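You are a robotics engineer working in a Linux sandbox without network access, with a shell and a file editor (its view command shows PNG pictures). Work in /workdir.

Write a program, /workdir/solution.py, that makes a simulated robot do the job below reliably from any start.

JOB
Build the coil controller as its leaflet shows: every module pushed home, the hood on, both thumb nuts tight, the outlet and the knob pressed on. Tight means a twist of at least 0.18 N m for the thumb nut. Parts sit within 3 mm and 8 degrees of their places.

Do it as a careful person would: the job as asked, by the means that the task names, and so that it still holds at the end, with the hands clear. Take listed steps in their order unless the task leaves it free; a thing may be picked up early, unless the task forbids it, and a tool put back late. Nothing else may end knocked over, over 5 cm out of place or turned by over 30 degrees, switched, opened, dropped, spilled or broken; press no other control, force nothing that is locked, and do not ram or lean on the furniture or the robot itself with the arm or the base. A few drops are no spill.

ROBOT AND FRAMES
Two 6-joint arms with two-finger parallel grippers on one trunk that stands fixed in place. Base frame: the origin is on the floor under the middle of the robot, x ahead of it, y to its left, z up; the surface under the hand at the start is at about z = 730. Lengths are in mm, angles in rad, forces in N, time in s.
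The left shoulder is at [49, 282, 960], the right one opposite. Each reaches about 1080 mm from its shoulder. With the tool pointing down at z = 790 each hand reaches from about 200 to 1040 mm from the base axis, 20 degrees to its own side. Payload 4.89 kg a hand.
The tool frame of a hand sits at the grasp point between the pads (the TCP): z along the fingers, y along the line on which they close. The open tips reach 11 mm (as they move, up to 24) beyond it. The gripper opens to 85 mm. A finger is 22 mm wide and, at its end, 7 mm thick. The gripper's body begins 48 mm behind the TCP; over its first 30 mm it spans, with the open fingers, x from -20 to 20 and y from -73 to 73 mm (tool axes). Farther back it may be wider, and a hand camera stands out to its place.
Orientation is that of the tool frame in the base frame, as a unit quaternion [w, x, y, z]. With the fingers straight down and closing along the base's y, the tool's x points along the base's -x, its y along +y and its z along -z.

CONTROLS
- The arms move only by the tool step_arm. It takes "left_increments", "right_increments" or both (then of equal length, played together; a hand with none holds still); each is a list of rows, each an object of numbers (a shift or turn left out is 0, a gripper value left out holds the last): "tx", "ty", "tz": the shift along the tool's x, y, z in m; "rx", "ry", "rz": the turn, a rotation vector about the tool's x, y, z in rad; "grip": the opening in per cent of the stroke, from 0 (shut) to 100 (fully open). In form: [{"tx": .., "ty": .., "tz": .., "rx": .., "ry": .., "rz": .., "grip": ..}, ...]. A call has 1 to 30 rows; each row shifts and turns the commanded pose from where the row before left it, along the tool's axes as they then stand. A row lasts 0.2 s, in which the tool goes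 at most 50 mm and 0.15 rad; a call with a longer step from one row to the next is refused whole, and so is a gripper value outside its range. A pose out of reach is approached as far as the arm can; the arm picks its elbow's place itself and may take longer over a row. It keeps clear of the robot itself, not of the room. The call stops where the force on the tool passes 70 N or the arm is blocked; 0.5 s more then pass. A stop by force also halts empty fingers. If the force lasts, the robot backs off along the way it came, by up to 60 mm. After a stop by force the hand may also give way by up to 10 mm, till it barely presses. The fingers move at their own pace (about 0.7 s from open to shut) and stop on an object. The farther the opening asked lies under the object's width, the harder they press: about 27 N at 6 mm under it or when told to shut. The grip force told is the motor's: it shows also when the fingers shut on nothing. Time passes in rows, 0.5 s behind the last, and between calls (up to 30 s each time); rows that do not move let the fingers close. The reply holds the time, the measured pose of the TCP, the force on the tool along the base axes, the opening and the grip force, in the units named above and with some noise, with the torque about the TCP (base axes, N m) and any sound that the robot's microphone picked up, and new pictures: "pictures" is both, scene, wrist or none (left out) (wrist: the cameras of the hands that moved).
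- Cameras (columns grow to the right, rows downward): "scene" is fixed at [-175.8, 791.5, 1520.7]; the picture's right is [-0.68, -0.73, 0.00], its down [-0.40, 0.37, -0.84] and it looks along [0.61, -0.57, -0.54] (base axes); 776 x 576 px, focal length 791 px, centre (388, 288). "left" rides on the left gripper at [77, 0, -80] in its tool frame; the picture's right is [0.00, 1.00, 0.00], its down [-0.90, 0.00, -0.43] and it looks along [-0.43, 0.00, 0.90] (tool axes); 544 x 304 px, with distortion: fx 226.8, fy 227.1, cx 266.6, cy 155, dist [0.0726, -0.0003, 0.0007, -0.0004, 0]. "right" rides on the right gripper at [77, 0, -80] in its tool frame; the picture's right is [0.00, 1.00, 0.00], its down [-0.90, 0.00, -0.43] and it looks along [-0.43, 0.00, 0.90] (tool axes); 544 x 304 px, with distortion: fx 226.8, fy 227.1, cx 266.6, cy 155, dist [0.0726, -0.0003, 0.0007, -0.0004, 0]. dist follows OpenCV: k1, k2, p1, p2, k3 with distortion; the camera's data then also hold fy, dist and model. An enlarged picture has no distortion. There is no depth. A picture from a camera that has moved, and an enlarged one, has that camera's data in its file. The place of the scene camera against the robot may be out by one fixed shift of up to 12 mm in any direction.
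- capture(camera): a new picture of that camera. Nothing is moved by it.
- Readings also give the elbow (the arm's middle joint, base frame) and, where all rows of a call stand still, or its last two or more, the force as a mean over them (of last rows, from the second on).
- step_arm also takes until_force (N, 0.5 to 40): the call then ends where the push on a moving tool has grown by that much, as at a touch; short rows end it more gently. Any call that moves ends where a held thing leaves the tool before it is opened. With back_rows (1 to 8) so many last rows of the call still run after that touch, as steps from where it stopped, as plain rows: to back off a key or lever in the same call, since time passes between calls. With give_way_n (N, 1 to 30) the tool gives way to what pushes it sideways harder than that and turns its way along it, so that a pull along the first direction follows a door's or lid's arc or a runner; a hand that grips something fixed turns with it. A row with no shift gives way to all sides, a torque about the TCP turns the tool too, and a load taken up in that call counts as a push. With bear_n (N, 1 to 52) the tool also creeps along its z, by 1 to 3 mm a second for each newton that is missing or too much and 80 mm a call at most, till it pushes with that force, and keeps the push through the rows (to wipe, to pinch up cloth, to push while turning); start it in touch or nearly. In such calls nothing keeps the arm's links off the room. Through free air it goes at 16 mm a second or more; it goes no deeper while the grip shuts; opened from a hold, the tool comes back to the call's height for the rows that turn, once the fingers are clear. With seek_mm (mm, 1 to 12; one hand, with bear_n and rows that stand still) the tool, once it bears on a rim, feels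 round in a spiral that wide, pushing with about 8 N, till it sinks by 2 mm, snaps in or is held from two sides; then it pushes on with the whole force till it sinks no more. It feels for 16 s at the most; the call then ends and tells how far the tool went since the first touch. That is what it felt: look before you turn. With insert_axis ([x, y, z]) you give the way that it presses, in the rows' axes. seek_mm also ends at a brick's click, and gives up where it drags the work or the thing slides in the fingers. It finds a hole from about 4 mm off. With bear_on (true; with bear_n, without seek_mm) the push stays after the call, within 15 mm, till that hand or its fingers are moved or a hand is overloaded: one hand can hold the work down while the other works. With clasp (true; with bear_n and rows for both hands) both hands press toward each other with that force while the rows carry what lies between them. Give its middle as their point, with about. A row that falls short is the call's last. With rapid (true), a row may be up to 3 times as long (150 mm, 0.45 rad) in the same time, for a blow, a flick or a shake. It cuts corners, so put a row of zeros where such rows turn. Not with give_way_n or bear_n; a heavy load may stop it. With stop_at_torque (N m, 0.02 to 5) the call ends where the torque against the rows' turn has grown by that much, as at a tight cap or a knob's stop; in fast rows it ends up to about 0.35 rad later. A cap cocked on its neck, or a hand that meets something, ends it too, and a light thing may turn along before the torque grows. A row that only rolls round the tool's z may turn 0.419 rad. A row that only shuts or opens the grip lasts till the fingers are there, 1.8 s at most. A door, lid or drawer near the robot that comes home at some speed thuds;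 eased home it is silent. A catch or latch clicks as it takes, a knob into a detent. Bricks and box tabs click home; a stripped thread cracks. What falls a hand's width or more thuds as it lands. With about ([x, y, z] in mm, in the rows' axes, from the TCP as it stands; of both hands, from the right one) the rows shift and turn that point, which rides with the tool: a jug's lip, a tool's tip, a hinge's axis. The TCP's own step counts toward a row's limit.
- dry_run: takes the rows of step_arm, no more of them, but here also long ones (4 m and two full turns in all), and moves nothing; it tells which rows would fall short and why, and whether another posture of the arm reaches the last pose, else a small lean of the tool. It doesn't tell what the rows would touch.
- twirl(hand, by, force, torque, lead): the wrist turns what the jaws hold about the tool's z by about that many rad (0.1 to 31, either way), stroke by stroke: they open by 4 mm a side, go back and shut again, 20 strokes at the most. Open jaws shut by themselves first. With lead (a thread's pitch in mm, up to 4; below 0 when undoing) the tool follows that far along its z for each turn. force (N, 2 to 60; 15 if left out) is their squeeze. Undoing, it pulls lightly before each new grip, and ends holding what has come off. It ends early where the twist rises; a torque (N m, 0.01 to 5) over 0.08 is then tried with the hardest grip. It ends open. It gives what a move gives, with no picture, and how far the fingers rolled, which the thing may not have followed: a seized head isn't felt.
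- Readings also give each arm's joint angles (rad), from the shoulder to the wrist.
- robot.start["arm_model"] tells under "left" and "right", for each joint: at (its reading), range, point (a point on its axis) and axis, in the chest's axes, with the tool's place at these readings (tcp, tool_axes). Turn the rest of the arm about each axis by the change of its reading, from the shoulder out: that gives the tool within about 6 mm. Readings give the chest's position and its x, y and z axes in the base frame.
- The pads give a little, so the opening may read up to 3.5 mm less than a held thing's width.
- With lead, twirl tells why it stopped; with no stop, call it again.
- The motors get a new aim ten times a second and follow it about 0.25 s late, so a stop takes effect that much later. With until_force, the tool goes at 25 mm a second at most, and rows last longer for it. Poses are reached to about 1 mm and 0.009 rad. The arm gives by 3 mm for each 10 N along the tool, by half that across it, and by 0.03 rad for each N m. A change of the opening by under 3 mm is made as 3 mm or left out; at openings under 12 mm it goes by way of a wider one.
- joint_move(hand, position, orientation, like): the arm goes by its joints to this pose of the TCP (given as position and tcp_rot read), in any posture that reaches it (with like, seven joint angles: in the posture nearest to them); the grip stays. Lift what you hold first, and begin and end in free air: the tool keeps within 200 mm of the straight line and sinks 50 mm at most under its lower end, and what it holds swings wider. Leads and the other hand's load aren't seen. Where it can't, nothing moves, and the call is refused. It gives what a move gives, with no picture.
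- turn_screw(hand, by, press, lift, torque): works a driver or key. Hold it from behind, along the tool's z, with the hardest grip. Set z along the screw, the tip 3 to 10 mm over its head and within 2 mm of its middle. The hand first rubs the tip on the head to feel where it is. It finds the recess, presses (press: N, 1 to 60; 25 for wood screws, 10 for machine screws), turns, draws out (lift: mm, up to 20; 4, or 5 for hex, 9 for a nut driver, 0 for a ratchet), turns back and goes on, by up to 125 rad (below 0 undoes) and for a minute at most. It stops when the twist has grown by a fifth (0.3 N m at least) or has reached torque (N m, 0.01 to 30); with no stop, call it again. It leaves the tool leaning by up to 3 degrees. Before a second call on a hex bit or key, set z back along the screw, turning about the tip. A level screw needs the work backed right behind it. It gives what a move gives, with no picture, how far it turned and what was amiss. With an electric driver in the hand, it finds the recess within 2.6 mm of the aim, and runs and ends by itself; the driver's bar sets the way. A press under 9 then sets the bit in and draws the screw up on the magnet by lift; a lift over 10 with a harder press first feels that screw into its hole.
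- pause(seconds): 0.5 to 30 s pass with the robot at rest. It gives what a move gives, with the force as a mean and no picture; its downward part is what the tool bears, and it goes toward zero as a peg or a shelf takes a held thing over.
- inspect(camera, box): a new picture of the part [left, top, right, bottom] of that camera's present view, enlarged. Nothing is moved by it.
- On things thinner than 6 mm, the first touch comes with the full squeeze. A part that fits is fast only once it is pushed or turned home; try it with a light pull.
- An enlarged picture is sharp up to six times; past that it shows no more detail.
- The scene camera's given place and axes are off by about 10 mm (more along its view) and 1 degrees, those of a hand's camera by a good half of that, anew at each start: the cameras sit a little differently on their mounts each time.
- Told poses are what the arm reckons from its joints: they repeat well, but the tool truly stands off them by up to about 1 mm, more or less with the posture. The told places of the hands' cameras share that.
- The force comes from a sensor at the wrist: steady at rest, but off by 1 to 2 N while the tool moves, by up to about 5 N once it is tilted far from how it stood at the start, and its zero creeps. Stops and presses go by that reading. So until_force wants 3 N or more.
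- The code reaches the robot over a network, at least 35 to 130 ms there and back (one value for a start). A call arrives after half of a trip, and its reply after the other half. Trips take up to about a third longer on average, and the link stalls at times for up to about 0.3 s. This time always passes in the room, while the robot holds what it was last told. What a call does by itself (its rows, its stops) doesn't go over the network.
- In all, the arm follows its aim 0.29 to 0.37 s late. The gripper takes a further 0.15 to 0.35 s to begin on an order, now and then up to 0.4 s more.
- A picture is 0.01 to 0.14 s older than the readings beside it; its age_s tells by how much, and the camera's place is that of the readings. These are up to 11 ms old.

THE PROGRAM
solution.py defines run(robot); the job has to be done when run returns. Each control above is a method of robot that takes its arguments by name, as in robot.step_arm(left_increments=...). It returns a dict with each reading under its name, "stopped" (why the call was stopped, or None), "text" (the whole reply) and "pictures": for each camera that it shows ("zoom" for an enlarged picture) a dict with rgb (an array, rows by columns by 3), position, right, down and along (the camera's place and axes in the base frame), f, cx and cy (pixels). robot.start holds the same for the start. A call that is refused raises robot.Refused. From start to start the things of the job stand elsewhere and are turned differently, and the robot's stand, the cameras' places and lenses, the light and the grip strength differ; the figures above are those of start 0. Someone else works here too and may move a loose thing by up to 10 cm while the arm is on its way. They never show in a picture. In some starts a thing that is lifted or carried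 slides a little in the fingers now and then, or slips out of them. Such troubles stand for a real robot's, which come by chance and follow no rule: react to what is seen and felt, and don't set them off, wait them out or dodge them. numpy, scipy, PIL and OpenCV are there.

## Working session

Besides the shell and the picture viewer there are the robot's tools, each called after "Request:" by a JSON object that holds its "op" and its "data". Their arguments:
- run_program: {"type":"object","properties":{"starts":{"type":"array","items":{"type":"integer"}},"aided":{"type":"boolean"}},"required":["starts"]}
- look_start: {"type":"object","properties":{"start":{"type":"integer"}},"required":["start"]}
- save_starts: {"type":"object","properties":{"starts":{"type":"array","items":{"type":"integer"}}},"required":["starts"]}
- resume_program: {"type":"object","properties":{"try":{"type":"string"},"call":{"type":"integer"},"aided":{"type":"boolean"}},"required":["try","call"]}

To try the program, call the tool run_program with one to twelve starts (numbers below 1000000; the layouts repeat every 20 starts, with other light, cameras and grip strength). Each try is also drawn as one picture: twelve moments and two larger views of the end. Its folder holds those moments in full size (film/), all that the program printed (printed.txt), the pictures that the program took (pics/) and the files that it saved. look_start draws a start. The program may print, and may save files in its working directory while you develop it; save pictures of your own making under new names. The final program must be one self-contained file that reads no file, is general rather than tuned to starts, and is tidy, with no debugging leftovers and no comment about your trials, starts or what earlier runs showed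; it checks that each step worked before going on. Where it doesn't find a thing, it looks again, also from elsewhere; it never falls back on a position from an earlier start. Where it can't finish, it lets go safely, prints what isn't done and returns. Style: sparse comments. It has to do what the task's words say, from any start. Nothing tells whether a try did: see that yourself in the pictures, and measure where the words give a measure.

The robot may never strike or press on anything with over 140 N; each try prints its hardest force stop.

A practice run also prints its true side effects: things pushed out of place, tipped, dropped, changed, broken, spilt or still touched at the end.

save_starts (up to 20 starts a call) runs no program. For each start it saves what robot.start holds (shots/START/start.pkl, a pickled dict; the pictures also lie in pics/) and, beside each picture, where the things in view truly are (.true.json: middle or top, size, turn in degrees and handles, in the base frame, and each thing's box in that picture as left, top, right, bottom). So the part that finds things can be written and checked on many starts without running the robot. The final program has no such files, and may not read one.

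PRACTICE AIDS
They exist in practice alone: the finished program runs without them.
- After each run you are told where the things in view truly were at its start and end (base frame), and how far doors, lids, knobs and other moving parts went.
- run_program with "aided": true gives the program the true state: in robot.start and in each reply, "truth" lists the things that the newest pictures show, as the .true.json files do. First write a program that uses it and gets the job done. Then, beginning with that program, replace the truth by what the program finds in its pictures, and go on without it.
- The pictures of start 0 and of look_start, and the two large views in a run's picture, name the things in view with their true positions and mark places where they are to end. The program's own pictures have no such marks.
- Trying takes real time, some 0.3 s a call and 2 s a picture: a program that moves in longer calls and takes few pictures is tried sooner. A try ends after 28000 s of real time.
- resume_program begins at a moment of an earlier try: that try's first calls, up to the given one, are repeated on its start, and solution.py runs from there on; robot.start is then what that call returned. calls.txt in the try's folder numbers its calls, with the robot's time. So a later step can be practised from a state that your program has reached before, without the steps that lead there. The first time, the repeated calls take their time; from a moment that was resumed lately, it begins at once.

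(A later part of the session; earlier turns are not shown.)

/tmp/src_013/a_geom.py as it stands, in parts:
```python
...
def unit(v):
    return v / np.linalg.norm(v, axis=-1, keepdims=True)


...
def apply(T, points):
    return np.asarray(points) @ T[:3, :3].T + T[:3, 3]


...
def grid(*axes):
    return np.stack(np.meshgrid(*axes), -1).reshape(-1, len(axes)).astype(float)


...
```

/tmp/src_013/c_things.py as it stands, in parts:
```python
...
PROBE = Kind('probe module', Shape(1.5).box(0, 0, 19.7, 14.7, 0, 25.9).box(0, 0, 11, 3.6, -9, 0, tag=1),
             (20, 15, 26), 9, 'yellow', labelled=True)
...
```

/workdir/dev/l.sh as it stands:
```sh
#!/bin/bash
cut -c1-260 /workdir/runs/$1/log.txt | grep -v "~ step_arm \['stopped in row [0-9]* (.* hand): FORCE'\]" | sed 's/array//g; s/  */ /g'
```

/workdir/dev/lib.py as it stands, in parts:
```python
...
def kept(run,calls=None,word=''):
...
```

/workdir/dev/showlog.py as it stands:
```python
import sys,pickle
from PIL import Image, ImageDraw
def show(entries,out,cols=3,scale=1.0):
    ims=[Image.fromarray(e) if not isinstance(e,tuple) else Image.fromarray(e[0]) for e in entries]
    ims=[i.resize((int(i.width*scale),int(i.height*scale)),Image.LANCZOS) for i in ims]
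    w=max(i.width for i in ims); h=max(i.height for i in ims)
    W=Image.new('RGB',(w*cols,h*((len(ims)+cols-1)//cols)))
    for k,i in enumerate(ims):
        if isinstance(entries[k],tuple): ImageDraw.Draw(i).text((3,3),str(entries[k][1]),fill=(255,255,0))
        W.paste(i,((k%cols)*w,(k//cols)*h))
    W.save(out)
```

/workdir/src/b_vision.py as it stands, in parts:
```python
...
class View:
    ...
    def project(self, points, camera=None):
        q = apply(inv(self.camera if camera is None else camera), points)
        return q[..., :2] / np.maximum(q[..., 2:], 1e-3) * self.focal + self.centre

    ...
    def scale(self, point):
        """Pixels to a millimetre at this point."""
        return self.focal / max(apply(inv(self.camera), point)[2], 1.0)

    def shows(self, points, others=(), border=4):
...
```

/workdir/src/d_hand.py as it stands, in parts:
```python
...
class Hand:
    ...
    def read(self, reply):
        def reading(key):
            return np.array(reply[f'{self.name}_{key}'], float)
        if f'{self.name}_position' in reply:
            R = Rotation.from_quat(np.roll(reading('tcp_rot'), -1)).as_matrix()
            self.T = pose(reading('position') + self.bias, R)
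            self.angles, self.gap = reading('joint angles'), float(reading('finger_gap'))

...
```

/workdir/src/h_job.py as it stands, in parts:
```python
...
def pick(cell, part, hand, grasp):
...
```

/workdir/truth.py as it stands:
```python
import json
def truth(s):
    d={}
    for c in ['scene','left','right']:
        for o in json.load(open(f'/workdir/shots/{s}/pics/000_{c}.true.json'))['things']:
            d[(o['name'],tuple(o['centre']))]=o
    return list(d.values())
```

Request:
{"op": "run_program", "data": {"starts": [20,21,22,23,24,25,29,34,37,38]}}

```text
start 20: the program ran to its end; ended at 1488 s after 596 calls; force stops 0; side effects: none; picture: runs/014_start20/film.png
truly, at the start (base frame, mm): controller hood middle [656.0, -237.0, 779.0], turned -86.0 degrees; power module middle [558.0, 325.0, 757.0], turned -90.0 degrees; heat sink middle [618.0, 267.0, 757.0], turned -90.0 degrees; relay middle [678.0, 255.0, 756.0], turned -90.0 degrees; capacitor middle [509.0, 199.0, 740.0], turned 72.0 degrees; control card middle [648.0, 364.0, 752.0], turned -19.0 degrees; probe module middle [736.0, 121.0, 737.0], turned -79.0 degrees; plug-in fuse middle [582.0, 164.0, 737.0], turned -37.0 degrees; thumb nut middle [560.0, -111.0, 739.0], turned -68.0 degrees; thumb nut middle [530.0, -220.0, 743.0], turned 94.0 degrees; coil outlet middle [533.0, -268.0, 745.0], turned -86.0 degrees; heat knob middle [537.0, -316.0, 744.0], turned -86.0 degrees; module block middle [618.0, 275.0, 738.0], turned -90.0 degrees; hood mat middle [616.0, -240.0, 734.0], turned -86.0 degrees; controller chassis middle [608.0, 30.0, 770.0], turned -90.0 degrees; teal t-shirt middle [651.0, -532.0, 774.0], its own corners (two of the hem, then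 the upper outer ends) [[643.0, -438.0, 733.0], [670.0, -542.0, 732.0], [522.0, -451.0, 742.0], [710.0, -463.0, 731.0]], the middle of its top edge [619.0, -642.0, 734.0], 12% lying open
truly, at the end (base frame, mm): controller hood middle [608.0, 30.0, 779.0], turned -90.0 degrees; power module middle [641.0, 72.0, 763.0], turned -90.0 degrees; heat sink middle [641.0, 22.0, 764.0], turned 90.0 degrees; relay middle [642.0, -17.0, 763.0], turned -90.0 degrees; capacitor middle [578.0, 84.0, 763.0], turned -90.0 degrees; control card middle [578.0, 42.0, 764.0], turned 91.0 degrees; probe module middle [578.0, 1.0, 760.0], turned -92.0 degrees; plug-in fuse middle [579.0, -26.0, 758.0], turned -158.0 degrees; thumb nut middle [614.0, 107.0, 808.0], turned 84.0 degrees; thumb nut middle [615.0, -47.0, 808.0], turned -114.0 degrees; coil outlet middle [570.0, 80.0, 801.0], turned 95.0 degrees; heat knob middle [568.0, -16.0, 809.0], turned 95.0 degrees; module block middle [618.0, 275.0, 738.0], turned -90.0 degrees; teal t-shirt middle [651.0, -532.0, 774.0], its own corners (two of the hem, then the upper outer ends) [[643.0, -438.0, 733.0], [670.0, -542.0, 732.0], [522.0, -451.0, 742.0], [710.0, -463.0, 731.0]], the middle of its top edge [619.0, -642.0, 734.0], 12% lying open; hood mat middle [616.0, -240.0, 734.0], turned -86.0 degrees
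The coil controller is built.

start 21: the program ran to its end; ended at 1646 s after 686 calls; force stops 0; side effects: none; picture: runs/014_start21/film.png
truly, at the start (base frame, mm): controller hood middle [723.0, -311.0, 777.0], turned -153.0 degrees; power module middle [558.0, 325.0, 757.0], turned -90.0 degrees; heat sink middle [755.0, 323.0, 743.0], turned 117.0 degrees; relay middle [475.0, 145.0, 742.0], turned -87.0 degrees; capacitor middle [618.0, 335.0, 756.0], turned -90.0 degrees; control card middle [718.0, 176.0, 742.0], turned -20.0 degrees; probe module middle [558.0, 225.0, 754.0], turned -90.0 degrees; plug-in fuse middle [632.0, 164.0, 737.0], turned -39.0 degrees; thumb nut middle [536.0, -187.0, 743.0], turned 97.0 degrees; thumb nut middle [541.0, -233.0, 743.0], turned 97.0 degrees; coil outlet middle [547.0, -281.0, 745.0], turned -83.0 degrees; heat knob middle [553.0, -328.0, 744.0], turned -83.0 degrees; hood mat middle [629.0, -248.0, 734.0], turned -83.0 degrees; module block middle [618.0, 275.0, 738.0], turned -90.0 degrees; controller leaflet middle [877.0, 50.0, 863.0], turned -91.0 degrees; teal t-shirt middle [651.0, -532.0, 774.0], its own corners (two of the hem, then the upper outer ends) [[643.0, -438.0, 733.0], [670.0, -542.0, 732.0], [522.0, -451.0, 742.0], [710.0, -463.0, 731.0]], the middle of its top edge [619.0, -642.0, 734.0], 12% lying open
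truly, at the end (base frame, mm): controller hood middle [608.0, 32.0, 779.0], turned -89.0 degrees; power module middle [641.0, 73.0, 763.0], turned -90.0 degrees; heat sink middle [641.0, 23.0, 764.0], turned 91.0 degrees; capacitor middle [578.0, 85.0, 763.0], turned -90.0 degrees; control card middle [578.0, 43.0, 764.0], turned 90.0 degrees; probe module middle [578.0, 2.0, 761.0], turned -88.0 degrees; plug-in fuse middle [578.0, -25.0, 759.0], turned 173.0 degrees; thumb nut middle [615.0, -46.0, 808.0], turned -101.0 degrees; thumb nut middle [613.0, 108.0, 808.0], turned -116.0 degrees; coil outlet middle [569.0, 81.0, 801.0], turned 98.0 degrees; heat knob middle [568.0, -15.0, 809.0], turned 98.0 degrees; module block middle [619.0, 282.0, 738.0], turned -89.0 degrees; teal t-shirt middle [651.0, -532.0, 774.0], its own corners (two of the hem, then the upper outer ends) [[643.0, -438.0, 733.0], [670.0, -542.0, 732.0], [522.0, -451.0, 742.0], [710.0, -463.0, 731.0]], the middle of its top edge [619.0, -642.0, 734.0], 12% lying open; hood mat middle [629.0, -248.0, 734.0], turned -83.0 degrees
Trying again: the relay slipped out of the right hand.
Trying again: the probe module is no longer where it was.
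Trying again: the control card is no longer where it was.
Trying again: the control card slipped out of the left hand.
Trying again: the capacitor is no longer where it was.
The coil controller is built.

start 22: the program ran to its end; ended at 1364 s after 555 calls; force stops 0; side effects: none; picture: runs/014_start22/film.png
truly, at the start (base frame, mm): controller hood middle [772.0, -276.0, 777.0], turned 2.0 degrees; power module middle [677.0, 212.0, 746.0], turned -12.0 degrees; heat sink middle [668.0, 317.0, 757.0], turned -90.0 degrees; relay middle [728.0, 305.0, 756.0], turned -90.0 degrees; capacitor middle [471.0, 241.0, 740.0], turned 50.0 degrees; control card middle [728.0, 375.0, 758.0], turned -90.0 degrees; probe module middle [608.0, 275.0, 754.0], turned -90.0 degrees; plug-in fuse middle [603.0, 436.0, 737.0], turned -41.0 degrees; thumb nut middle [605.0, -126.0, 743.0], turned 89.0 degrees; thumb nut middle [605.0, -172.0, 743.0], turned 89.0 degrees; coil outlet middle [604.0, -220.0, 745.0], turned -91.0 degrees; heat knob middle [604.0, -268.0, 744.0], turned -91.0 degrees; module block middle [668.0, 325.0, 738.0], turned -90.0 degrees; hood mat middle [689.0, -199.0, 734.0], turned -91.0 degrees; controller chassis middle [658.0, 80.0, 770.0], turned -90.0 degrees; controller leaflet middle [923.0, 80.0, 863.0], turned -90.0 degrees
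truly, at the end (base frame, mm): controller hood middle [659.0, 80.0, 779.0], turned -90.0 degrees; power module middle [692.0, 122.0, 763.0], turned -90.0 degrees; heat sink middle [692.0, 72.0, 764.0], turned 89.0 degrees; relay middle [692.0, 32.0, 763.0], turned -90.0 degrees; control card middle [629.0, 92.0, 764.0], turned 90.0 degrees; probe module middle [629.0, 51.0, 761.0], turned -89.0 degrees; plug-in fuse middle [629.0, 24.0, 759.0], turned 176.0 degrees; thumb nut middle [665.0, 3.0, 808.0], turned -106.0 degrees; thumb nut middle [665.0, 157.0, 808.0], turned -119.0 degrees; coil outlet middle [621.0, 129.0, 801.0], turned 89.0 degrees; heat knob middle [619.0, 33.0, 809.0], turned 89.0 degrees; module block middle [668.0, 324.0, 738.0], turned -89.0 degrees; teal t-shirt middle [701.0, -482.0, 774.0], its own corners (two of the hem, then the upper outer ends) [[693.0, -388.0, 733.0], [720.0, -492.0, 732.0], [572.0, -401.0, 742.0], [760.0, -413.0, 731.0]], the middle of its top edge [669.0, -592.0, 734.0], 12% lying open; hood mat middle [689.0, -199.0, 734.0], turned -91.0 degrees
The coil controller is built.

start 23: the program ran to its end; ended at 1405 s after 568 calls; force stops 0; side effects: none; picture: runs/014_start23/film.png
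truly, at the start (base frame, mm): controller hood middle [732.0, -211.0, 779.0], turned -80.0 degrees; power module middle [608.0, 375.0, 757.0], turned -90.0 degrees; heat sink middle [668.0, 317.0, 757.0], turned -90.0 degrees; relay middle [728.0, 305.0, 756.0], turned -90.0 degrees; capacitor middle [768.0, 353.0, 740.0], turned -180.0 degrees; control card middle [728.0, 375.0, 758.0], turned -90.0 degrees; probe module middle [484.0, 239.0, 737.0], turned -156.0 degrees; plug-in fuse middle [600.0, 217.0, 737.0], turned 171.0 degrees; thumb nut middle [585.0, -94.0, 743.0], turned 95.0 degrees; thumb nut middle [589.0, -140.0, 743.0], turned 95.0 degrees; coil outlet middle [593.0, -188.0, 745.0], turned -85.0 degrees; heat knob middle [597.0, -236.0, 744.0], turned -85.0 degrees; module block middle [668.0, 325.0, 738.0], turned -90.0 degrees; hood mat middle [676.0, -159.0, 734.0], turned -85.0 degrees; controller chassis middle [658.0, 80.0, 770.0], turned -90.0 degrees; teal t-shirt middle [701.0, -482.0, 774.0], its own corners (two of the hem, then the upper outer ends) [[693.0, -388.0, 733.0], [720.0, -492.0, 732.0], [572.0, -401.0, 742.0], [760.0, -413.0, 731.0]], the middle of its top edge [669.0, -592.0, 734.0], 12% lying open
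truly, at the end (base frame, mm): controller hood middle [659.0, 79.0, 779.0], turned -90.0 degrees; power module middle [692.0, 121.0, 763.0], turned -90.0 degrees; heat sink middle [692.0, 71.0, 764.0], turned 90.0 degrees; relay middle [692.0, 32.0, 763.0], turned -90.0 degrees; capacitor middle [629.0, 134.0, 763.0], turned -90.0 degrees; control card middle [629.0, 91.0, 764.0], turned 90.0 degrees; plug-in fuse middle [629.0, 24.0, 758.0], turned -178.0 degrees; thumb nut middle [665.0, 156.0, 808.0], turned -114.0 degrees; thumb nut middle [665.0, 2.0, 808.0], turned -110.0 degrees; coil outlet middle [621.0, 129.0, 801.0], turned 95.0 degrees; heat knob middle [619.0, 33.0, 809.0], turned 94.0 degrees; module block middle [668.0, 325.0, 738.0], turned -90.0 degrees; teal t-shirt middle [701.0, -482.0, 774.0], its own corners (two of the hem, then the upper outer ends) [[693.0, -388.0, 733.0], [720.0, -492.0, 732.0], [572.0, -401.0, 742.0], [760.0, -413.0, 731.0]], the middle of its top edge [669.0, -592.0, 734.0], 12% lying open
The coil controller is built.

start 24: the program ran to its end; ended at 1614 s after 643 calls; force stops 0; side effects: none; picture: runs/014_start24/film.png
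truly, at the start (base frame, mm): controller hood middle [726.0, -270.0, 778.0], turned -5.0 degrees; power module middle [608.0, 375.0, 757.0], turned -90.0 degrees; heat sink middle [543.0, 230.0, 743.0], turned -88.0 degrees; relay middle [728.0, 305.0, 756.0], turned -90.0 degrees; capacitor middle [668.0, 385.0, 756.0], turned -90.0 degrees; control card middle [787.0, 261.0, 736.0], turned -89.0 degrees; probe module middle [727.0, 211.0, 737.0], turned 70.0 degrees; plug-in fuse middle [672.0, 435.0, 737.0], turned 10.0 degrees; thumb nut middle [589.0, -128.0, 743.0], turned 89.0 degrees; thumb nut middle [588.0, -174.0, 743.0], turned 89.0 degrees; coil outlet middle [587.0, -222.0, 745.0], turned -91.0 degrees; heat knob middle [586.0, -270.0, 744.0], turned -91.0 degrees; hood mat middle [672.0, -202.0, 734.0], turned -91.0 degrees; module block middle [668.0, 325.0, 738.0], turned -90.0 degrees; controller chassis middle [658.0, 80.0, 770.0], turned -90.0 degrees; teal t-shirt middle [701.0, -482.0, 774.0], its own corners (two of the hem, then the upper outer ends) [[693.0, -388.0, 733.0], [720.0, -492.0, 732.0], [572.0, -401.0, 742.0], [760.0, -413.0, 731.0]], the middle of its top edge [669.0, -592.0, 734.0], 12% lying open
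truly, at the end (base frame, mm): controller hood middle [656.0, 82.0, 779.0], turned -90.0 degrees; power module middle [689.0, 123.0, 763.0], turned -90.0 degrees; heat sink middle [690.0, 74.0, 764.0], turned 90.0 degrees; relay middle [690.0, 34.0, 762.0], turned -90.0 degrees; capacitor middle [626.0, 135.0, 763.0], turned -90.0 degrees; control card middle [626.0, 93.0, 764.0], turned -90.0 degrees; probe module middle [627.0, 52.0, 761.0], turned -90.0 degrees; plug-in fuse middle [627.0, 25.0, 758.0], turned -15.0 degrees; thumb nut middle [662.0, 158.0, 808.0], turned -122.0 degrees; thumb nut middle [663.0, 4.0, 808.0], turned -123.0 degrees; coil outlet middle [618.0, 132.0, 801.0], turned 90.0 degrees; heat knob middle [617.0, 36.0, 809.0], turned 90.0 degrees; module block middle [668.0, 325.0, 738.0], turned -90.0 degrees; teal t-shirt middle [701.0, -482.0, 774.0], its own corners (two of the hem, then the upper outer ends) [[693.0, -388.0, 733.0], [720.0, -492.0, 732.0], [572.0, -401.0, 742.0], [760.0, -413.0, 731.0]], the middle of its top edge [669.0, -592.0, 734.0], 12% lying open; hood mat middle [672.0, -202.0, 734.0], turned -91.0 degrees
Trying again: the fuse slipped out of the right hand.
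Trying again: the fuse slipped out of the left hand.
The coil controller is built.

start 25: the program ran to its end; ended at 1357 s after 553 calls; force stops 0; side effects: none; picture: runs/014_start25/film.png
truly, at the start (base frame, mm): controller hood middle [766.0, -270.0, 779.0], turned 108.0 degrees; power module middle [609.0, 306.0, 746.0], turned -107.0 degrees; heat sink middle [718.0, 267.0, 757.0], turned -90.0 degrees; relay middle [850.0, 207.0, 742.0], turned -98.0 degrees; capacitor middle [529.0, 240.0, 740.0], turned 93.0 degrees; control card middle [778.0, 325.0, 758.0], turned -90.0 degrees; probe module middle [658.0, 225.0, 754.0], turned -90.0 degrees; plug-in fuse middle [718.0, 207.0, 752.0], turned -90.0 degrees; thumb nut middle [734.0, -117.0, 739.0], turned -138.0 degrees; thumb nut middle [642.0, -203.0, 743.0], turned 89.0 degrees; coil outlet middle [641.0, -251.0, 745.0], turned -91.0 degrees; heat knob middle [640.0, -299.0, 744.0], turned -91.0 degrees; hood mat middle [726.0, -231.0, 734.0], turned -91.0 degrees; module block middle [718.0, 275.0, 738.0], turned -90.0 degrees; teal t-shirt middle [751.0, -531.0, 774.0], its own corners (two of the hem, then the upper outer ends) [[743.0, -438.0, 733.0], [770.0, -542.0, 732.0], [622.0, -451.0, 742.0], [810.0, -463.0, 731.0]], the middle of its top edge [719.0, -642.0, 734.0], 12% lying open; controller chassis middle [708.0, 30.0, 770.0], turned -90.0 degrees
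truly, at the end (base frame, mm): controller hood middle [708.0, 31.0, 779.0], turned -89.0 degrees; power module middle [741.0, 73.0, 763.0], turned -90.0 degrees; heat sink middle [741.0, 23.0, 764.0], turned 90.0 degrees; relay middle [741.0, -16.0, 763.0], turned -90.0 degrees; capacitor middle [678.0, 84.0, 763.0], turned -90.0 degrees; control card middle [678.0, 43.0, 764.0], turned 91.0 degrees; probe module middle [678.0, 1.0, 761.0], turned -91.0 degrees; plug-in fuse middle [678.0, -26.0, 759.0], turned -90.0 degrees; thumb nut middle [714.0, 108.0, 808.0], turned 10.0 degrees; thumb nut middle [715.0, -46.0, 808.0], turned -102.0 degrees; coil outlet middle [670.0, 80.0, 801.0], turned 89.0 degrees; heat knob middle [669.0, -16.0, 809.0], turned 89.0 degrees; module block middle [718.0, 275.0, 738.0], turned -90.0 degrees; teal t-shirt middle [751.0, -531.0, 774.0], its own corners (two of the hem, then the upper outer ends) [[743.0, -438.0, 733.0], [770.0, -542.0, 732.0], [622.0, -451.0, 742.0], [810.0, -463.0, 731.0]], the middle of its top edge [719.0, -642.0, 734.0], 12% lying open
The coil controller is built.

start 29: the program ran to its end; ended at 1345 s after 533 calls; force stops 0; side effects: none; picture: runs/014_start29/film.png
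truly, at the start (base frame, mm): controller hood middle [784.0, -268.0, 777.0], turned 160.0 degrees; power module middle [608.0, 375.0, 757.0], turned -90.0 degrees; heat sink middle [668.0, 317.0, 757.0], turned -90.0 degrees; relay middle [780.0, 291.0, 742.0], turned 107.0 degrees; capacitor middle [844.0, 376.0, 740.0], turned -132.0 degrees; control card middle [674.0, 426.0, 744.0], turned -180.0 degrees; probe module middle [509.0, 200.0, 737.0], turned -2.0 degrees; plug-in fuse middle [668.0, 257.0, 752.0], turned -90.0 degrees; thumb nut middle [591.0, -133.0, 743.0], turned 91.0 degrees; thumb nut middle [592.0, -179.0, 743.0], turned 91.0 degrees; coil outlet middle [593.0, -227.0, 745.0], turned -89.0 degrees; heat knob middle [594.0, -275.0, 744.0], turned -89.0 degrees; hood mat middle [678.0, -203.0, 734.0], turned -89.0 degrees; module block middle [668.0, 325.0, 738.0], turned -90.0 degrees; controller chassis middle [658.0, 80.0, 770.0], turned -90.0 degrees; teal t-shirt middle [701.0, -482.0, 774.0], its own corners (two of the hem, then the upper outer ends) [[693.0, -388.0, 733.0], [720.0, -492.0, 732.0], [572.0, -401.0, 742.0], [760.0, -413.0, 731.0]], the middle of its top edge [669.0, -592.0, 734.0], 12% lying open
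truly, at the end (base frame, mm): controller hood middle [658.0, 80.0, 779.0], turned -90.0 degrees; power module middle [691.0, 122.0, 763.0], turned -90.0 degrees; heat sink middle [691.0, 72.0, 764.0], turned 90.0 degrees; relay middle [690.0, 33.0, 763.0], turned -90.0 degrees; capacitor middle [628.0, 134.0, 762.0], turned 90.0 degrees; control card middle [628.0, 93.0, 764.0], turned 89.0 degrees; probe module middle [627.0, 51.0, 760.0], turned -92.0 degrees; plug-in fuse middle [627.0, 24.0, 759.0], turned -90.0 degrees; thumb nut middle [663.0, 3.0, 808.0], turned -93.0 degrees; thumb nut middle [664.0, 157.0, 808.0], turned -117.0 degrees; coil outlet middle [620.0, 131.0, 801.0], turned 91.0 degrees; heat knob middle [618.0, 35.0, 809.0], turned 92.0 degrees; module block middle [668.0, 325.0, 738.0], turned -90.0 degrees; teal t-shirt middle [701.0, -482.0, 774.0], its own corners (two of the hem, then the upper outer ends) [[693.0, -388.0, 733.0], [720.0, -492.0, 732.0], [572.0, -401.0, 742.0], [760.0, -413.0, 731.0]], the middle of its top edge [669.0, -592.0, 734.0], 12% lying open; hood mat middle [678.0, -203.0, 734.0], turned -89.0 degrees
The coil controller is built.

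start 34: the program ran to its end; ended at 1584 s after 647 calls; force stops 0; side effects: none; picture: runs/014_start34/film.png
truly, at the start (base frame, mm): controller hood middle [696.0, -289.0, 778.0], turned 89.0 degrees; power module middle [558.0, 225.0, 757.0], turned -90.0 degrees; heat sink middle [618.0, 167.0, 757.0], turned -90.0 degrees; relay middle [654.0, 333.0, 742.0], turned -176.0 degrees; capacitor middle [618.0, 235.0, 756.0], turned -90.0 degrees; control card middle [717.0, 120.0, 744.0], turned 125.0 degrees; probe module middle [512.0, 195.0, 737.0], turned -42.0 degrees; plug-in fuse middle [505.0, 21.0, 738.0], turned -114.0 degrees; thumb nut middle [535.0, -250.0, 743.0], turned 90.0 degrees; thumb nut middle [534.0, -296.0, 743.0], turned 90.0 degrees; coil outlet middle [534.0, -344.0, 745.0], turned -90.0 degrees; heat knob middle [533.0, -392.0, 744.0], turned -90.0 degrees; module block middle [618.0, 175.0, 738.0], turned -90.0 degrees; hood mat middle [619.0, -322.0, 734.0], turned -90.0 degrees; controller chassis middle [608.0, -70.0, 770.0], turned -90.0 degrees; controller leaflet middle [873.0, -40.0, 863.0], turned -90.0 degrees
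truly, at the end (base frame, mm): controller hood middle [609.0, -69.0, 779.0], turned -90.0 degrees; power module middle [642.0, -27.0, 763.0], turned -90.0 degrees; heat sink middle [641.0, -77.0, 764.0], turned 89.0 degrees; relay middle [641.0, -116.0, 762.0], turned -90.0 degrees; capacitor middle [579.0, -15.0, 763.0], turned -90.0 degrees; control card middle [578.0, -57.0, 764.0], turned 90.0 degrees; probe module middle [578.0, -98.0, 760.0], turned -88.0 degrees; plug-in fuse middle [578.0, -125.0, 758.0], turned 111.0 degrees; thumb nut middle [615.0, 8.0, 808.0], turned -122.0 degrees; thumb nut middle [614.0, -146.0, 808.0], turned -131.0 degrees; coil outlet middle [571.0, -18.0, 801.0], turned 89.0 degrees; heat knob middle [569.0, -114.0, 809.0], turned 89.0 degrees; hood mat middle [619.0, -322.0, 734.0], turned -90.0 degrees; module block middle [618.0, 175.0, 738.0], turned -90.0 degrees; teal t-shirt middle [651.0, -632.0, 774.0], its own corners (two of the hem, then the upper outer ends) [[643.0, -538.0, 733.0], [670.0, -642.0, 732.0], [522.0, -551.0, 742.0], [710.0, -563.0, 731.0]], the middle of its top edge [619.0, -742.0, 734.0], 12% lying open
Trying again: the power module slipped out of the left hand.
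Trying again: the left hand missed the probe module.
The coil controller is built.

start 37: the program ran to its end; ended at 1571 s after 621 calls; force stops 0; side effects: none; picture: runs/014_start37/film.png
truly, at the start (base frame, mm): controller hood middle [721.0, -108.0, 778.0], turned 180.0 degrees; power module middle [608.0, 375.0, 757.0], turned -90.0 degrees; heat sink middle [668.0, 317.0, 757.0], turned -90.0 degrees; relay middle [781.0, 178.0, 742.0], turned -8.0 degrees; capacitor middle [612.0, 215.0, 740.0], turned -149.0 degrees; control card middle [728.0, 375.0, 758.0], turned -90.0 degrees; probe module middle [782.0, 255.0, 737.0], turned 160.0 degrees; plug-in fuse middle [564.0, 356.0, 737.0], turned -116.0 degrees; thumb nut middle [583.0, -103.0, 743.0], turned 90.0 degrees; thumb nut middle [583.0, -149.0, 743.0], turned 90.0 degrees; coil outlet middle [583.0, -197.0, 745.0], turned -90.0 degrees; heat knob middle [583.0, -245.0, 744.0], turned -90.0 degrees; hood mat middle [668.0, -175.0, 734.0], turned -90.0 degrees; module block middle [668.0, 325.0, 738.0], turned -90.0 degrees; teal t-shirt middle [701.0, -482.0, 774.0], its own corners (two of the hem, then the upper outer ends) [[693.0, -388.0, 733.0], [720.0, -492.0, 732.0], [572.0, -401.0, 742.0], [760.0, -413.0, 731.0]], the middle of its top edge [669.0, -592.0, 734.0], 12% lying open; controller chassis middle [658.0, 80.0, 770.0], turned -90.0 degrees
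truly, at the end (base frame, mm): controller hood middle [658.0, 79.0, 779.0], turned -90.0 degrees; power module middle [691.0, 121.0, 763.0], turned -90.0 degrees; heat sink middle [691.0, 71.0, 764.0], turned 90.0 degrees; relay middle [691.0, 33.0, 762.0], turned -90.0 degrees; capacitor middle [628.0, 134.0, 763.0], turned 90.0 degrees; control card middle [628.0, 91.0, 764.0], turned 91.0 degrees; probe module middle [628.0, 51.0, 760.0], turned -91.0 degrees; plug-in fuse middle [628.0, 23.0, 759.0], turned 168.0 degrees; thumb nut middle [664.0, 2.0, 808.0], turned -120.0 degrees; heat knob middle [618.0, 33.0, 809.0], turned 91.0 degrees; module block middle [672.0, 331.0, 738.0], turned -93.0 degrees; teal t-shirt middle [701.0, -482.0, 774.0], its own corners (two of the hem, then the upper outer ends) [[693.0, -388.0, 733.0], [720.0, -492.0, 732.0], [572.0, -401.0, 742.0], [760.0, -413.0, 731.0]], the middle of its top edge [669.0, -592.0, 734.0], 12% lying open; hood mat middle [668.0, -175.0, 734.0], turned -90.0 degrees
Trying again: the control card is no longer where it was.
The coil controller is built.

start 38: the program ran to its end; ended at 1837 s after 768 calls; force stops 0; side effects: none; picture: runs/014_start38/film.png
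truly, at the start (base frame, mm): controller hood middle [686.0, -303.0, 778.0], turned 176.0 degrees; power module middle [558.0, 325.0, 757.0], turned -90.0 degrees; heat sink middle [618.0, 267.0, 757.0], turned -90.0 degrees; relay middle [678.0, 255.0, 756.0], turned -90.0 degrees; capacitor middle [618.0, 335.0, 756.0], turned -90.0 degrees; control card middle [678.0, 325.0, 758.0], turned -90.0 degrees; probe module middle [487.0, 234.0, 737.0], turned 143.0 degrees; plug-in fuse middle [618.0, 207.0, 752.0], turned -90.0 degrees; thumb nut middle [537.0, -163.0, 743.0], turned 87.0 degrees; thumb nut middle [534.0, -209.0, 743.0], turned 87.0 degrees; coil outlet middle [532.0, -256.0, 745.0], turned -93.0 degrees; heat knob middle [529.0, -304.0, 744.0], turned -93.0 degrees; module block middle [618.0, 275.0, 738.0], turned -90.0 degrees; controller chassis middle [608.0, 30.0, 770.0], turned -90.0 degrees; hood mat middle [618.0, -239.0, 734.0], turned -93.0 degrees; controller leaflet middle [871.0, 66.0, 863.0], turned -90.0 degrees
truly, at the end (base frame, mm): controller hood middle [610.0, 30.0, 779.0], turned -90.0 degrees; power module middle [642.0, 72.0, 763.0], turned -90.0 degrees; heat sink middle [642.0, 22.0, 764.0], turned 89.0 degrees; relay middle [642.0, -17.0, 763.0], turned -90.0 degrees; capacitor middle [579.0, 85.0, 763.0], turned -90.0 degrees; control card middle [579.0, 42.0, 764.0], turned 89.0 degrees; probe module middle [579.0, 2.0, 761.0], turned -92.0 degrees; plug-in fuse middle [579.0, -25.0, 758.0], turned -90.0 degrees; thumb nut middle [616.0, 107.0, 808.0], turned -98.0 degrees; thumb nut middle [615.0, -47.0, 808.0], turned -127.0 degrees; heat knob middle [569.0, -16.0, 809.0], turned 88.0 degrees; module block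 middle [618.0, 275.0, 738.0], turned -90.0 degrees; teal t-shirt middle [651.0, -532.0, 774.0], its own corners (two of the hem, then the upper outer ends) [[643.0, -438.0, 733.0], [670.0, -542.0, 732.0], [522.0, -451.0, 742.0], [710.0, -463.0, 731.0]], the middle of its top edge [619.0, -642.0, 734.0], 12% lying open; hood mat middle [618.0, -239.0, 734.0], turned -93.0 degrees
Trying again: the probe module could not be lined up.
Trying again: the probe module could not be lined up.
Trying again: the control card slipped out of the left hand.
Trying again: the control card slipped out of the left hand.
Trying again: the control card is no longer where it was.
Trying again: the outlet cannot be fitted as it is held.
Trying again: the outlet slipped out of the right hand.
The coil controller is built.
```

View /workdir/runs/014_start21/film.png

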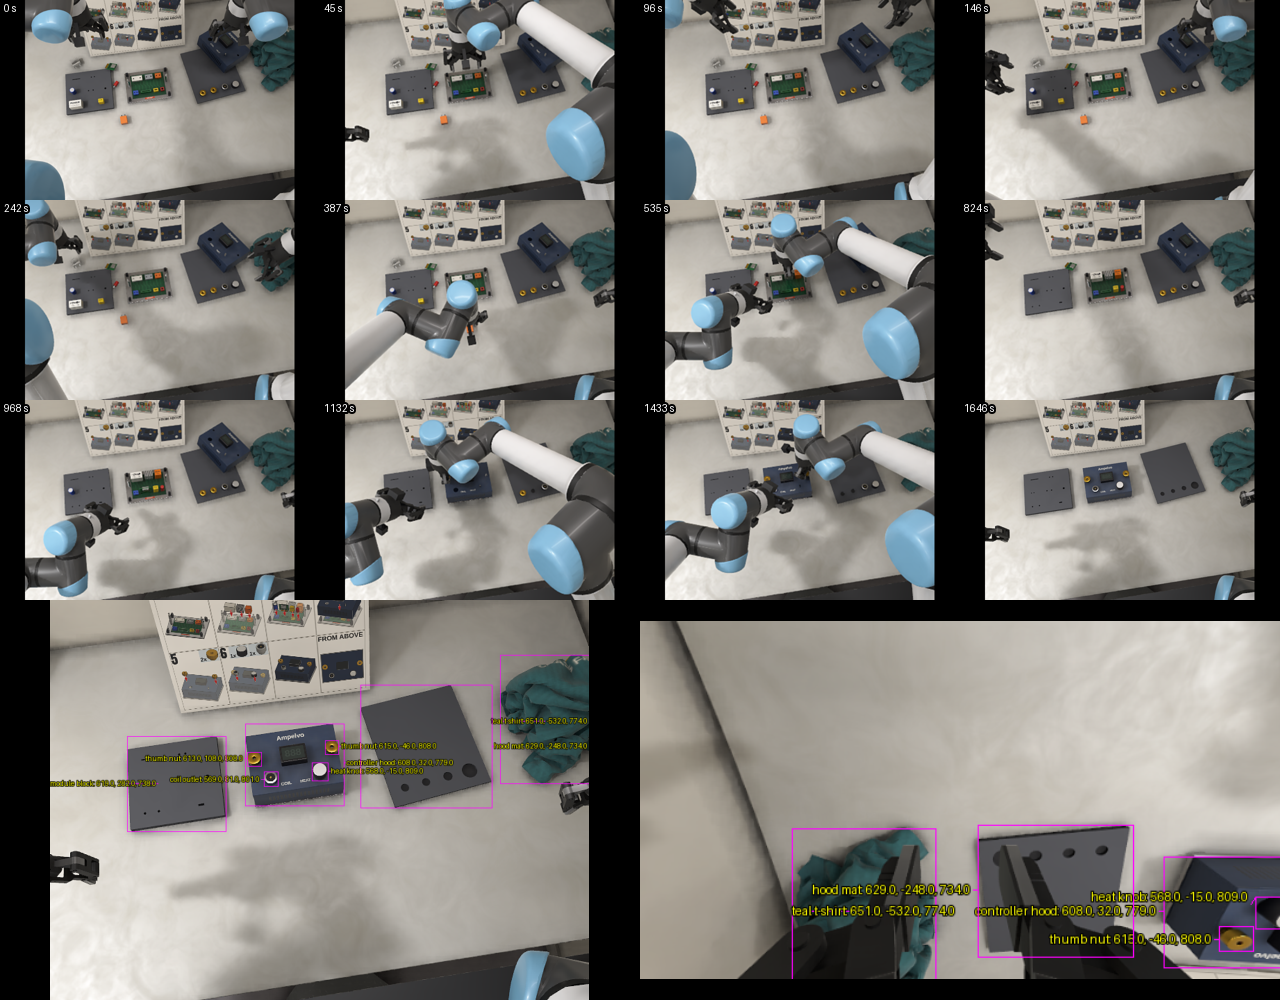

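```bash
cd /workdir && ls runs/014_start21 | grep -v "^k0"; ls runs/014_start21/film; ls runs/001* runs/002* -d; ls dev; ls /tmp/*.png | head -30; python3 -c "
import json,glob
f=sorted(glob.glob('shots/*/pics/*scene.true.json')+glob.glob('shots/*/*scene.true.json'))[0]
print(f); print(open(f).read()[:1500])"
```

```text
calls.txt
film
film.png
keep.pkl
log.pkl
log.txt
pics
printed.txt
solution.py
00_0s.png
01_45s.png
02_96s.png
03_146s.png
04_242s.png
05_387s.png
06_535s.png
07_824s.png
08_968s.png
09_1132s.png
10_1433s.png
11_1646s.png
runs/002_start4
__pycache__
cal0.py
cal1.py
cal2.py
collect.py
geo.py
grip_geo.py
k.py
l.sh
lib.py
lint.py
mon.sh
mon.txt
mont.py
shim.py
showlog.py
stats.py
x.py
y.py
zoom.py
/tmp/a.png
/tmp/b.png
/tmp/c.png
/tmp/m0.png
/tmp/m1.png
/tmp/m2.png
/tmp/m3.png
/tmp/m4.png
shots/0/pics/000_scene.true.json
{"time_s": 0.0, "things": [{"name": "controller hood", "centre": [656.0, -237.0, 779.0], "size": [180.0, 130.0, 80.0], "yaw": -86.0, "tilt": 0, "foot_top_z": [739.0, 819.0], "box": [427, 217, 541, 303]}, {"name": "power module", "centre": [558.0, 325.0, 757.0], "size": [48.0, 28.0, 40.0], "yaw": -90.0, "tilt": 0, "foot_top_z": [737.0, 777.0], "box": [252, 403, 292, 444]}, {"name": "heat sink", "centre": [618.0, 267.0, 757.0], "size": [34.0, 26.0, 41.0], "yaw": -90.0, "tilt": 0, "foot_top_z": [737.0, 778.0], "box": [265, 368, 295, 402]}, {"name": "relay", "centre": [678.0, 255.0, 756.0], "size": [26.0, 24.0, 39.0], "yaw": -90.0, "tilt": 0, "foot_top_z": [737.0, 776.0], "box": [252, 350, 275, 378]}, {"name": "capacitor", "centre": [509.0, 199.0, 740.0], "size": [20.0, 20.0, 39.0], "yaw": 72.0, "tilt": 90, "foot_top_z": [730.0, 750.0], "box": [354, 400, 374, 425]}, {"name": "control card", "centre": [648.0, 364.0, 752.0], "size": [46.0, 12.0,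 42.0], "yaw": -19.0, "tilt": 90, "foot_top_z": [746.0, 758.0], "box": [198, 396, 233, 422]}, {"name": "probe module", "centre": [736.0, 121.0, 737.0], "size": [20.0, 15.0, 35.0], "yaw": -79.0, "tilt": 90, "foot_top_z": [730.0, 745.0], "box": [299, 320, 321, 337]}, {"name": "plug-in fuse", "centre": [582.0, 164.0, 737.0], "size": [15.0, 15.0, 31.0], "yaw": -37.0, "tilt": 90, "foot_top_z": [730.0, 745.0], "box": [343, 370, 353, 387]}, {"name": "thumb nut", "centre": [560.0, -111.0, 739.0], "size": [26.0, 26.0, 18.0], "yaw": -68.0, "tilt": 0, ls: cannot access 'runs/001*': No such file or directory
```

```bash
cd /workdir && cat > /tmp/h.py <<'E'
exec(open('/workdir/dev/lib.py').read())
rows=[]
for w in ('examine knob','examine outlet','examine capacitor','home knob','home capacitor'):
    n,tag,T,V=kept('014_start38',None,w)[-1]
    rows.append(np.hstack([cv2.resize((255*(v.rgb/255.)**.7).astype(np.uint8),(544,304)) for v in V]))
cv2.imwrite('/tmp/a.png',np.vstack(rows)[...,::-1])
E
python3 /tmp/h.py; ls /workdir/*.png /workdir/pics | head; ls runs
```

```text
/workdir/pics:
002_start4
003_start4
004_start4
005_start4
005_start5
006_start4
007_start4
008_start0
008_start1
009_start12
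009_start14
009_start15
009_start16
009_start17
009_start19
009_start2
009_start3
009_start5
009_start6
009_start8
009_start9
010_start18
010_start4
011_start0
011_start1
011_start14
011_start17
011_start2
011_start3
011_start5
011_start9
012_start9
013_start10
013_start11
013_start12
013_start13
013_start15
013_start16
013_start19
013_start6
013_start7
013_start8
014_start20
014_start21
014_start22
014_start23
014_start24
014_start25
014_start29
014_start34
014_start37
014_start38ls: cannot access '/workdir/*.png': No such file or directory
```

View /tmp/a.png

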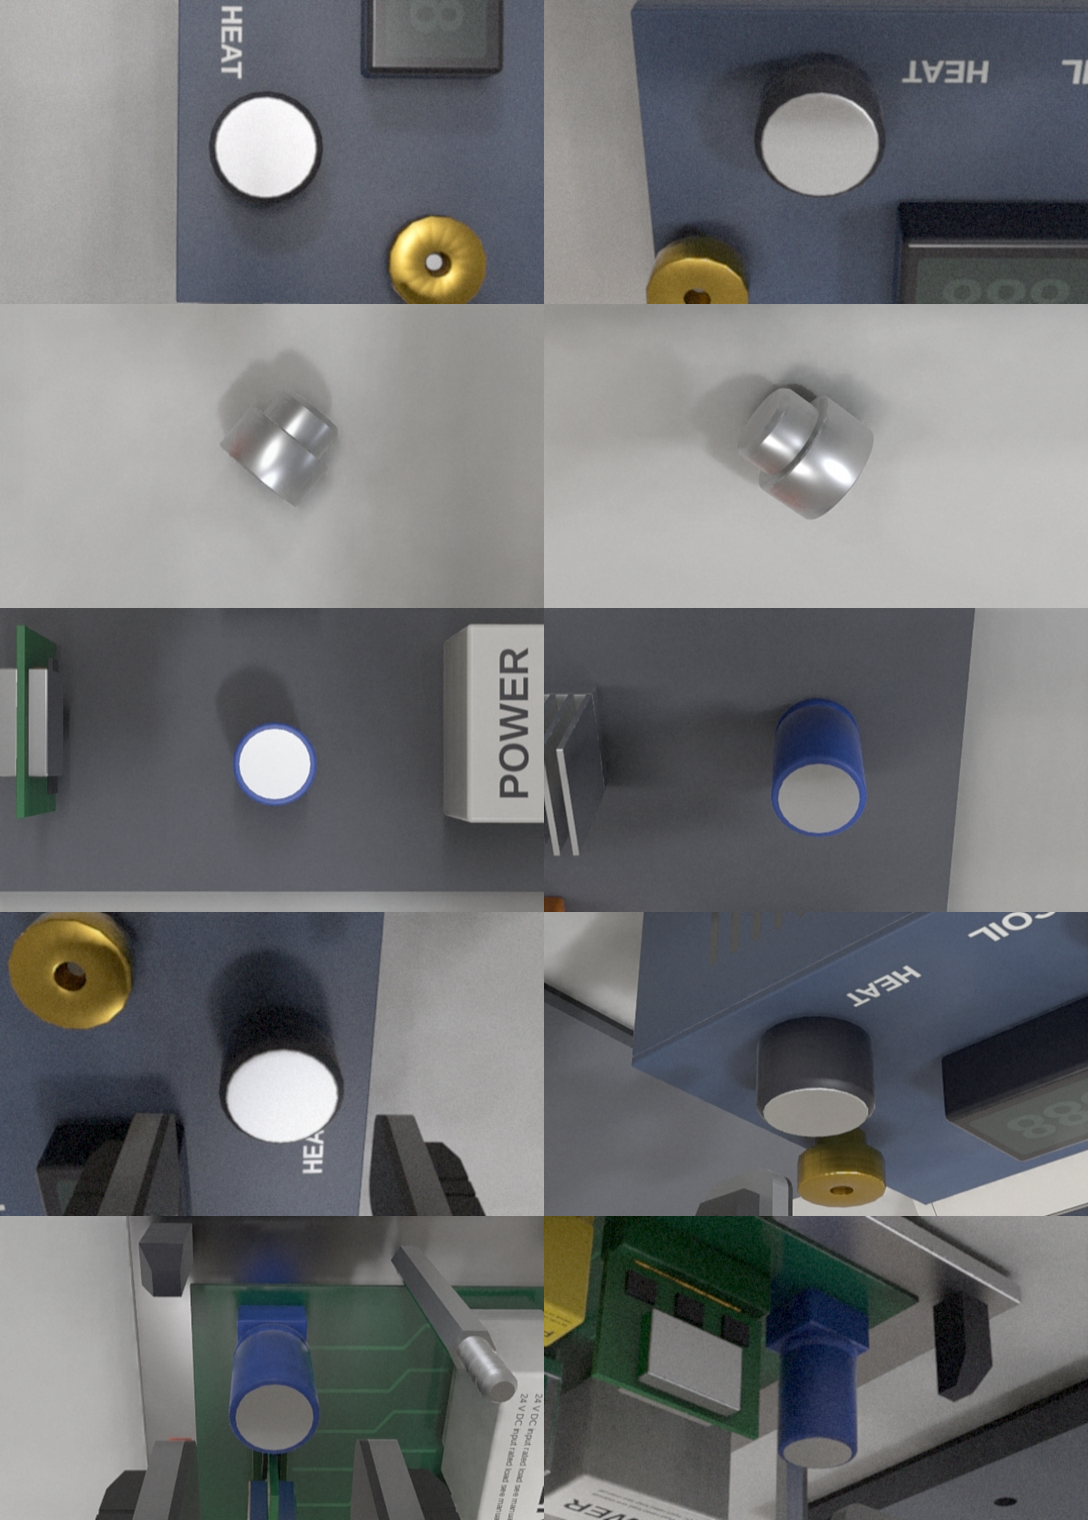

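```bash
cd /workdir && dev/l.sh 014_start38 | sed -n '/FITTED fuse/,/FITTED probe/p' | grep -v "anchor" | cut -c1-170; echo ......;  dev/l.sh 014_start38 | awk '/FITTED thumb/{n++} n>=2' | grep -v anchor | cut -c1-170
```

```text
[226 t437] FITTED fuse
[228 t440] grasp probe module left pass 5.36 [ 0. 19.93 1. 1.21 1.21 -1.21] 29.0
[232 t452] pick probe module 0.39 0.82 1.0
[234 t457] took 19.9 [ 0.06 0.03 0.32 0. -0. -0. ]
[241 t472] sight probe module [ 0.1 -0.08 0.4 -0.01 -0.03 -0.02] [0.66 0.85]
[244 t478] taken over 14.8 10 [ 0.18 -0.05 -0.17 -0. -0. -0. ] [0.3, 2.1, 2.4]
[254 t500] sight probe module [-1.09 0.22 0.2 0.03 -0. 3.12] [0.59 0.75]
[261 t517] sight probe module [-3. 0.78 -0.01 -0.08 0.02 -3.11] [0.63 0.75]
[268 t534] sight probe module [-2.65 1.09 0.08 0.08 -0.03 3.12] [0.6 0.74]
[275 t550] sight probe module [-3.16 1.12 0.31 -0.08 0.02 -3.14] [0.62 0.79]
[282 t567] sight probe module [-3.59 0.86 -0.09 0.08 -0.01 3.13] [0.59 0.76]
[289 t584] sight probe module [-3.11 0.92 3.03 -0.08 0.02 -3.13] [0.64 0.78]
[296 t600] sight probe module [ 1.25 -0.79 -0.34 -0.02 -0.01 -0.02] [0.59 0.73]
[296 t600] TROUBLE the probe module could not be lined up
[310 t629] examine probe module [441.09 -11.45 738.04 0.03 -0.03 -1.6 ] [0.85 0.86] 1.0 0.98
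[310 t629] grasp probe module right fit 0.06 [ 0. 0. 34.2 3.14 -0. 0. ] 24.0
[314 t637] pick probe module 0.54 0.63 1.0
[316 t642] took 15.2 [ 0.41 0.23 0.56 -0. -0. -0. ]
[323 t652] sight probe module [-0.17 0.95 -2.17 0.02 -0.03 3.11] [0.6 0.75]
[330 t669] sight probe module [-1.85 2.19 0.47 -0.04 0.07 -3.1 ] [0.58 0.65]
[337 t686] sight probe module [-2.06 2.13 2.31 0.04 -0.07 3.1 ] [0.59 0.74]
[344 t702] sight probe module [-1.91 1.58 0.49 -0.07 0.05 -3.11] [0.63 0.73]
[351 t719] sight probe module [-1.9 1.98 2.01 0.06 -0.06 3.12] [0.65 0.75]
[358 t736] sight probe module [-2.31 1.83 0.46 -0.06 0.05 -3.12] [0.64 0.77]
[365 t752] sight probe module [-2.38 1.8 -0.31 0.06 -0.05 3.12] [0.62 0.76]
[365 t752] TROUBLE the probe module could not be lined up
[379 t781] examine probe module [441.41 -11.08 737.52 0.03 -0.03 -1.59] [0.83 0.85] 1.0 0.99
[379 t781] grasp probe module right fit 0.06 [ 0. 0. 34.2 3.14 -0. 0. ] 24.0
[383 t788] pick probe module 1.09 0.69 1.0
[385 t793] took 15.2 [ 0.26 0.05 -0.49 -0. 0.01 0. ]
[392 t803] sight probe module [-0.03 0.56 -1.68 0.01 0.01 -0.02] [0.48 0.72]
[396 t806] sight probe module [ 0.27 0.08 0.02 0.03 0. -0. ] [0.6 0.77]
[399 t811] contact [ 0.2 0.07 -7.52 0. 0. 0. ]
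[400 t814] ~ step_arm ['heard: snap']
[400 t814] bear 14 0.21 [-3.6 -1.2 14.9]
[405 t818] home probe module [-0.07 -0.04 -0.47 0. -0.02 0.03] [0.59 0.81]
[405 t818] FITTED probe module
......
[640 t1557] FITTED thumb nut
[642 t1560] grasp outlet right fit 0.74 [ 0. 0. 26.66 0. 3.14 -0. ] 34.0
[646 t1567] pick outlet 0.36 0.75 0.89
[648 t1572] took 24.9 [-0.34 0.05 0.22 0. 0. 0. ]
[655 t1585] sight outlet [ 0.96 -1.24 -1.5 -0.03 -0. 0. ] [0.59 0.54]
[655 t1585] TROUBLE the outlet cannot be fitted as it is held
[660 t1594] ~ step_arm ['stopped in row 4 (right hand): the held thing left the tool; the commanded pose is now the measured one']
[660 t1594] TROUBLE the outlet slipped out of the right hand
[668 t1608] examine outlet [451.53 83.29 742.78 0.28 1.81 1.55] [0.64 0.68] 1.0 1.0
[668 t1608] grasp outlet left move 8.01 [-5.18 12.64 6.5 0.92 1.37 -0.92] 34.0
[672 t1644] pick outlet 0.38 0.53 0.97
[674 t1648] took 24.9 [ 0. -0.71 -0.5 -0.01 0. 0. ]
[686 t1665] examine outlet [435.36 84.05 743.01 0.43 1.83 1.68] [0.66 0.68] 1.0 1.0
[686 t1665] grasp outlet left pass 9.18 [-10.46 18.39 6.5 0.82 1.41 -0.82] 34.0
[690 t1701] pick outlet 0.21 0.73 1.0
[692 t1705] took 24.9 [-0.38 -0.86 0.57 0. -0. -0. ]
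[698 t1717] sight outlet [ 0.12 0.11 0.27 -0. -0.01 -0.02] [0.68 0.84]
[701 t1724] taken over 24.9 10 [ 0.2 -0.13 -0.93 0. -0. -0. ] [0.9, 0.8, 0.9]
[710 t1740] sight outlet [ 0.95 -0.85 -0.99 -0.03 -0.02 -0. ] [0.61 0.49]
[714 t1743] sight outlet [-0.66 -0.08 -0.03 -0.01 0.01 -0. ] [0.62 0.5 ]
[719 t1751] contact [-0.48 0.05 -4.02 0. 0. -0. ]
[720 t1753] ~ step_arm ['heard: snap']
[720 t1753] bear 14 1.72 [-2.2 -2.1 14.4]
[725 t1758] home outlet [-0.48 -0.16 0.81 -0.01 -0.01 -0.01] [0.82 0.74]
[725 t1758] FITTED outlet
[727 t1760] grasp knob right fit 0.75 [ 0. 0. 33.3 0. 3.14 -0. ] 39.0
[731 t1772] pick knob 1.33 0.87 1.0
[733 t1777] took 30.0 [ 0.49 0.16 0.51 -0. 0.01 0. ]
[740 t1790] sight knob [-1.54 0.53 -1.58 0.04 0.03 0. ] [0.72 0.72]
[744 t1793] sight knob [ 0.36 -0.16 0.04 -0.01 0. -0. ] [0.66 0.77]
[749 t1801] contact [ -0.53 1.03 -11.99 -0. 0. -0. ]
[750 t1803] bear 14 2.83 [-3.5 -1.5 14.4]
[751 t1806] ~ step_arm ['heard: snap']
[751 t1806] bear 26 1.73 [-6.7 -3.4 25.9]
[756 t1810] home knob [-0.02 -0.82 1.96 0.01 -0.02 -0. ] [0.62 0.83]
[759 t1820] chassis again [609.9 28.58 730.03 -0. 0. -1.58] 0.7
[765 t1830] examine knob [569.69 -16.46 799.61 0.01 -0.02 0. ] [0.91 0.68] 1.0 0.99
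[765 t1830] FITTED knob
[768 t1837] rss 243 real 3276.65 cpu 387.15
```

```bash
cd /workdir && cat > /tmp/h.py <<'E'
exec(open('/workdir/dev/lib.py').read())
rows=[]
for n,tag,T,V in kept('014_start38',[241,254,261,310,392]):
    kind=PROBE
    name = grid(np.linspace(-0.36, 0.36, 30), (0.07, 0.11, 0.15), [1]) * kind.size
    bands = (apply(T, name), apply(T, name * (1, -1, 1)))
    ims=[]
    for v in V:
        back, front = (v.pick(v.smooth, band).mean() for band in bands)
        print(n,tag,round(T[:3, 2] @ unit(v.eye - bands[0][0]),2),[v.shows(b).mean() for b in bands],back,front,(front-back)/(front+back),v.scale(T[:3,3]))
        x,y=np.meshgrid(np.arange(-14,14,.1),np.arange(11,-11,-.1))
        u=v.project(apply(T,np.dstack([x,y,0*x+26]))).astype(np.float32)
        ims.append(cv2.remap((255*(v.rgb/255.)**.7).astype(np.uint8),u[...,0],u[...,1],cv2.INTER_CUBIC))
    rows.append(np.vstack(ims))
cv2.imwrite('/tmp/a.png',np.hstack(rows)[...,::-1])
E
python3 /tmp/h.py
```

```text
241 sight probe module -0.72 [np.float64(1.0), np.float64(1.0)] 133.91942 124.13617 -0.0379114 5.212246306203932
241 sight probe module 0.89 [np.float64(1.0), np.float64(1.0)] 68.07692 89.57913 0.13638686 4.737193356628907
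254 sight probe module 0.79 [np.float64(1.0), np.float64(1.0)] 119.60433 133.44717 0.054703653 3.7059352825091416
254 sight probe module 0.4 [np.float64(0.13333333333333333), np.float64(0.3333333333333333)] 55.544796 55.198517 -0.0031268627 3.476688909358712
261 sight probe module 0.72 [np.float64(1.0), np.float64(1.0)] 34.307163 48.23925 0.16877882 3.705103405480076
261 sight probe module 0.36 [np.float64(0.011111111111111112), np.float64(0.16666666666666666)] 50.489204 54.468597 0.037914217 3.4877563365472626
310 examine probe module 1.0 [np.float64(1.0), np.float64(1.0)] 111.48857 126.58009 0.06339147 3.8235509108335974
310 examine probe module 0.87 [np.float64(1.0), np.float64(1.0)] 60.997093 83.76684 0.1572888 4.384769672410267
392 sight probe module 0.71 [np.float64(1.0), np.float64(1.0)] 117.51135 129.89969 0.05007188 3.7634192050394275
392 sight probe module 0.41 [np.float64(0.26666666666666666), np.float64(0.06666666666666667)] 53.08202 51.824783 -0.0119843185 3.4893525233548965
```

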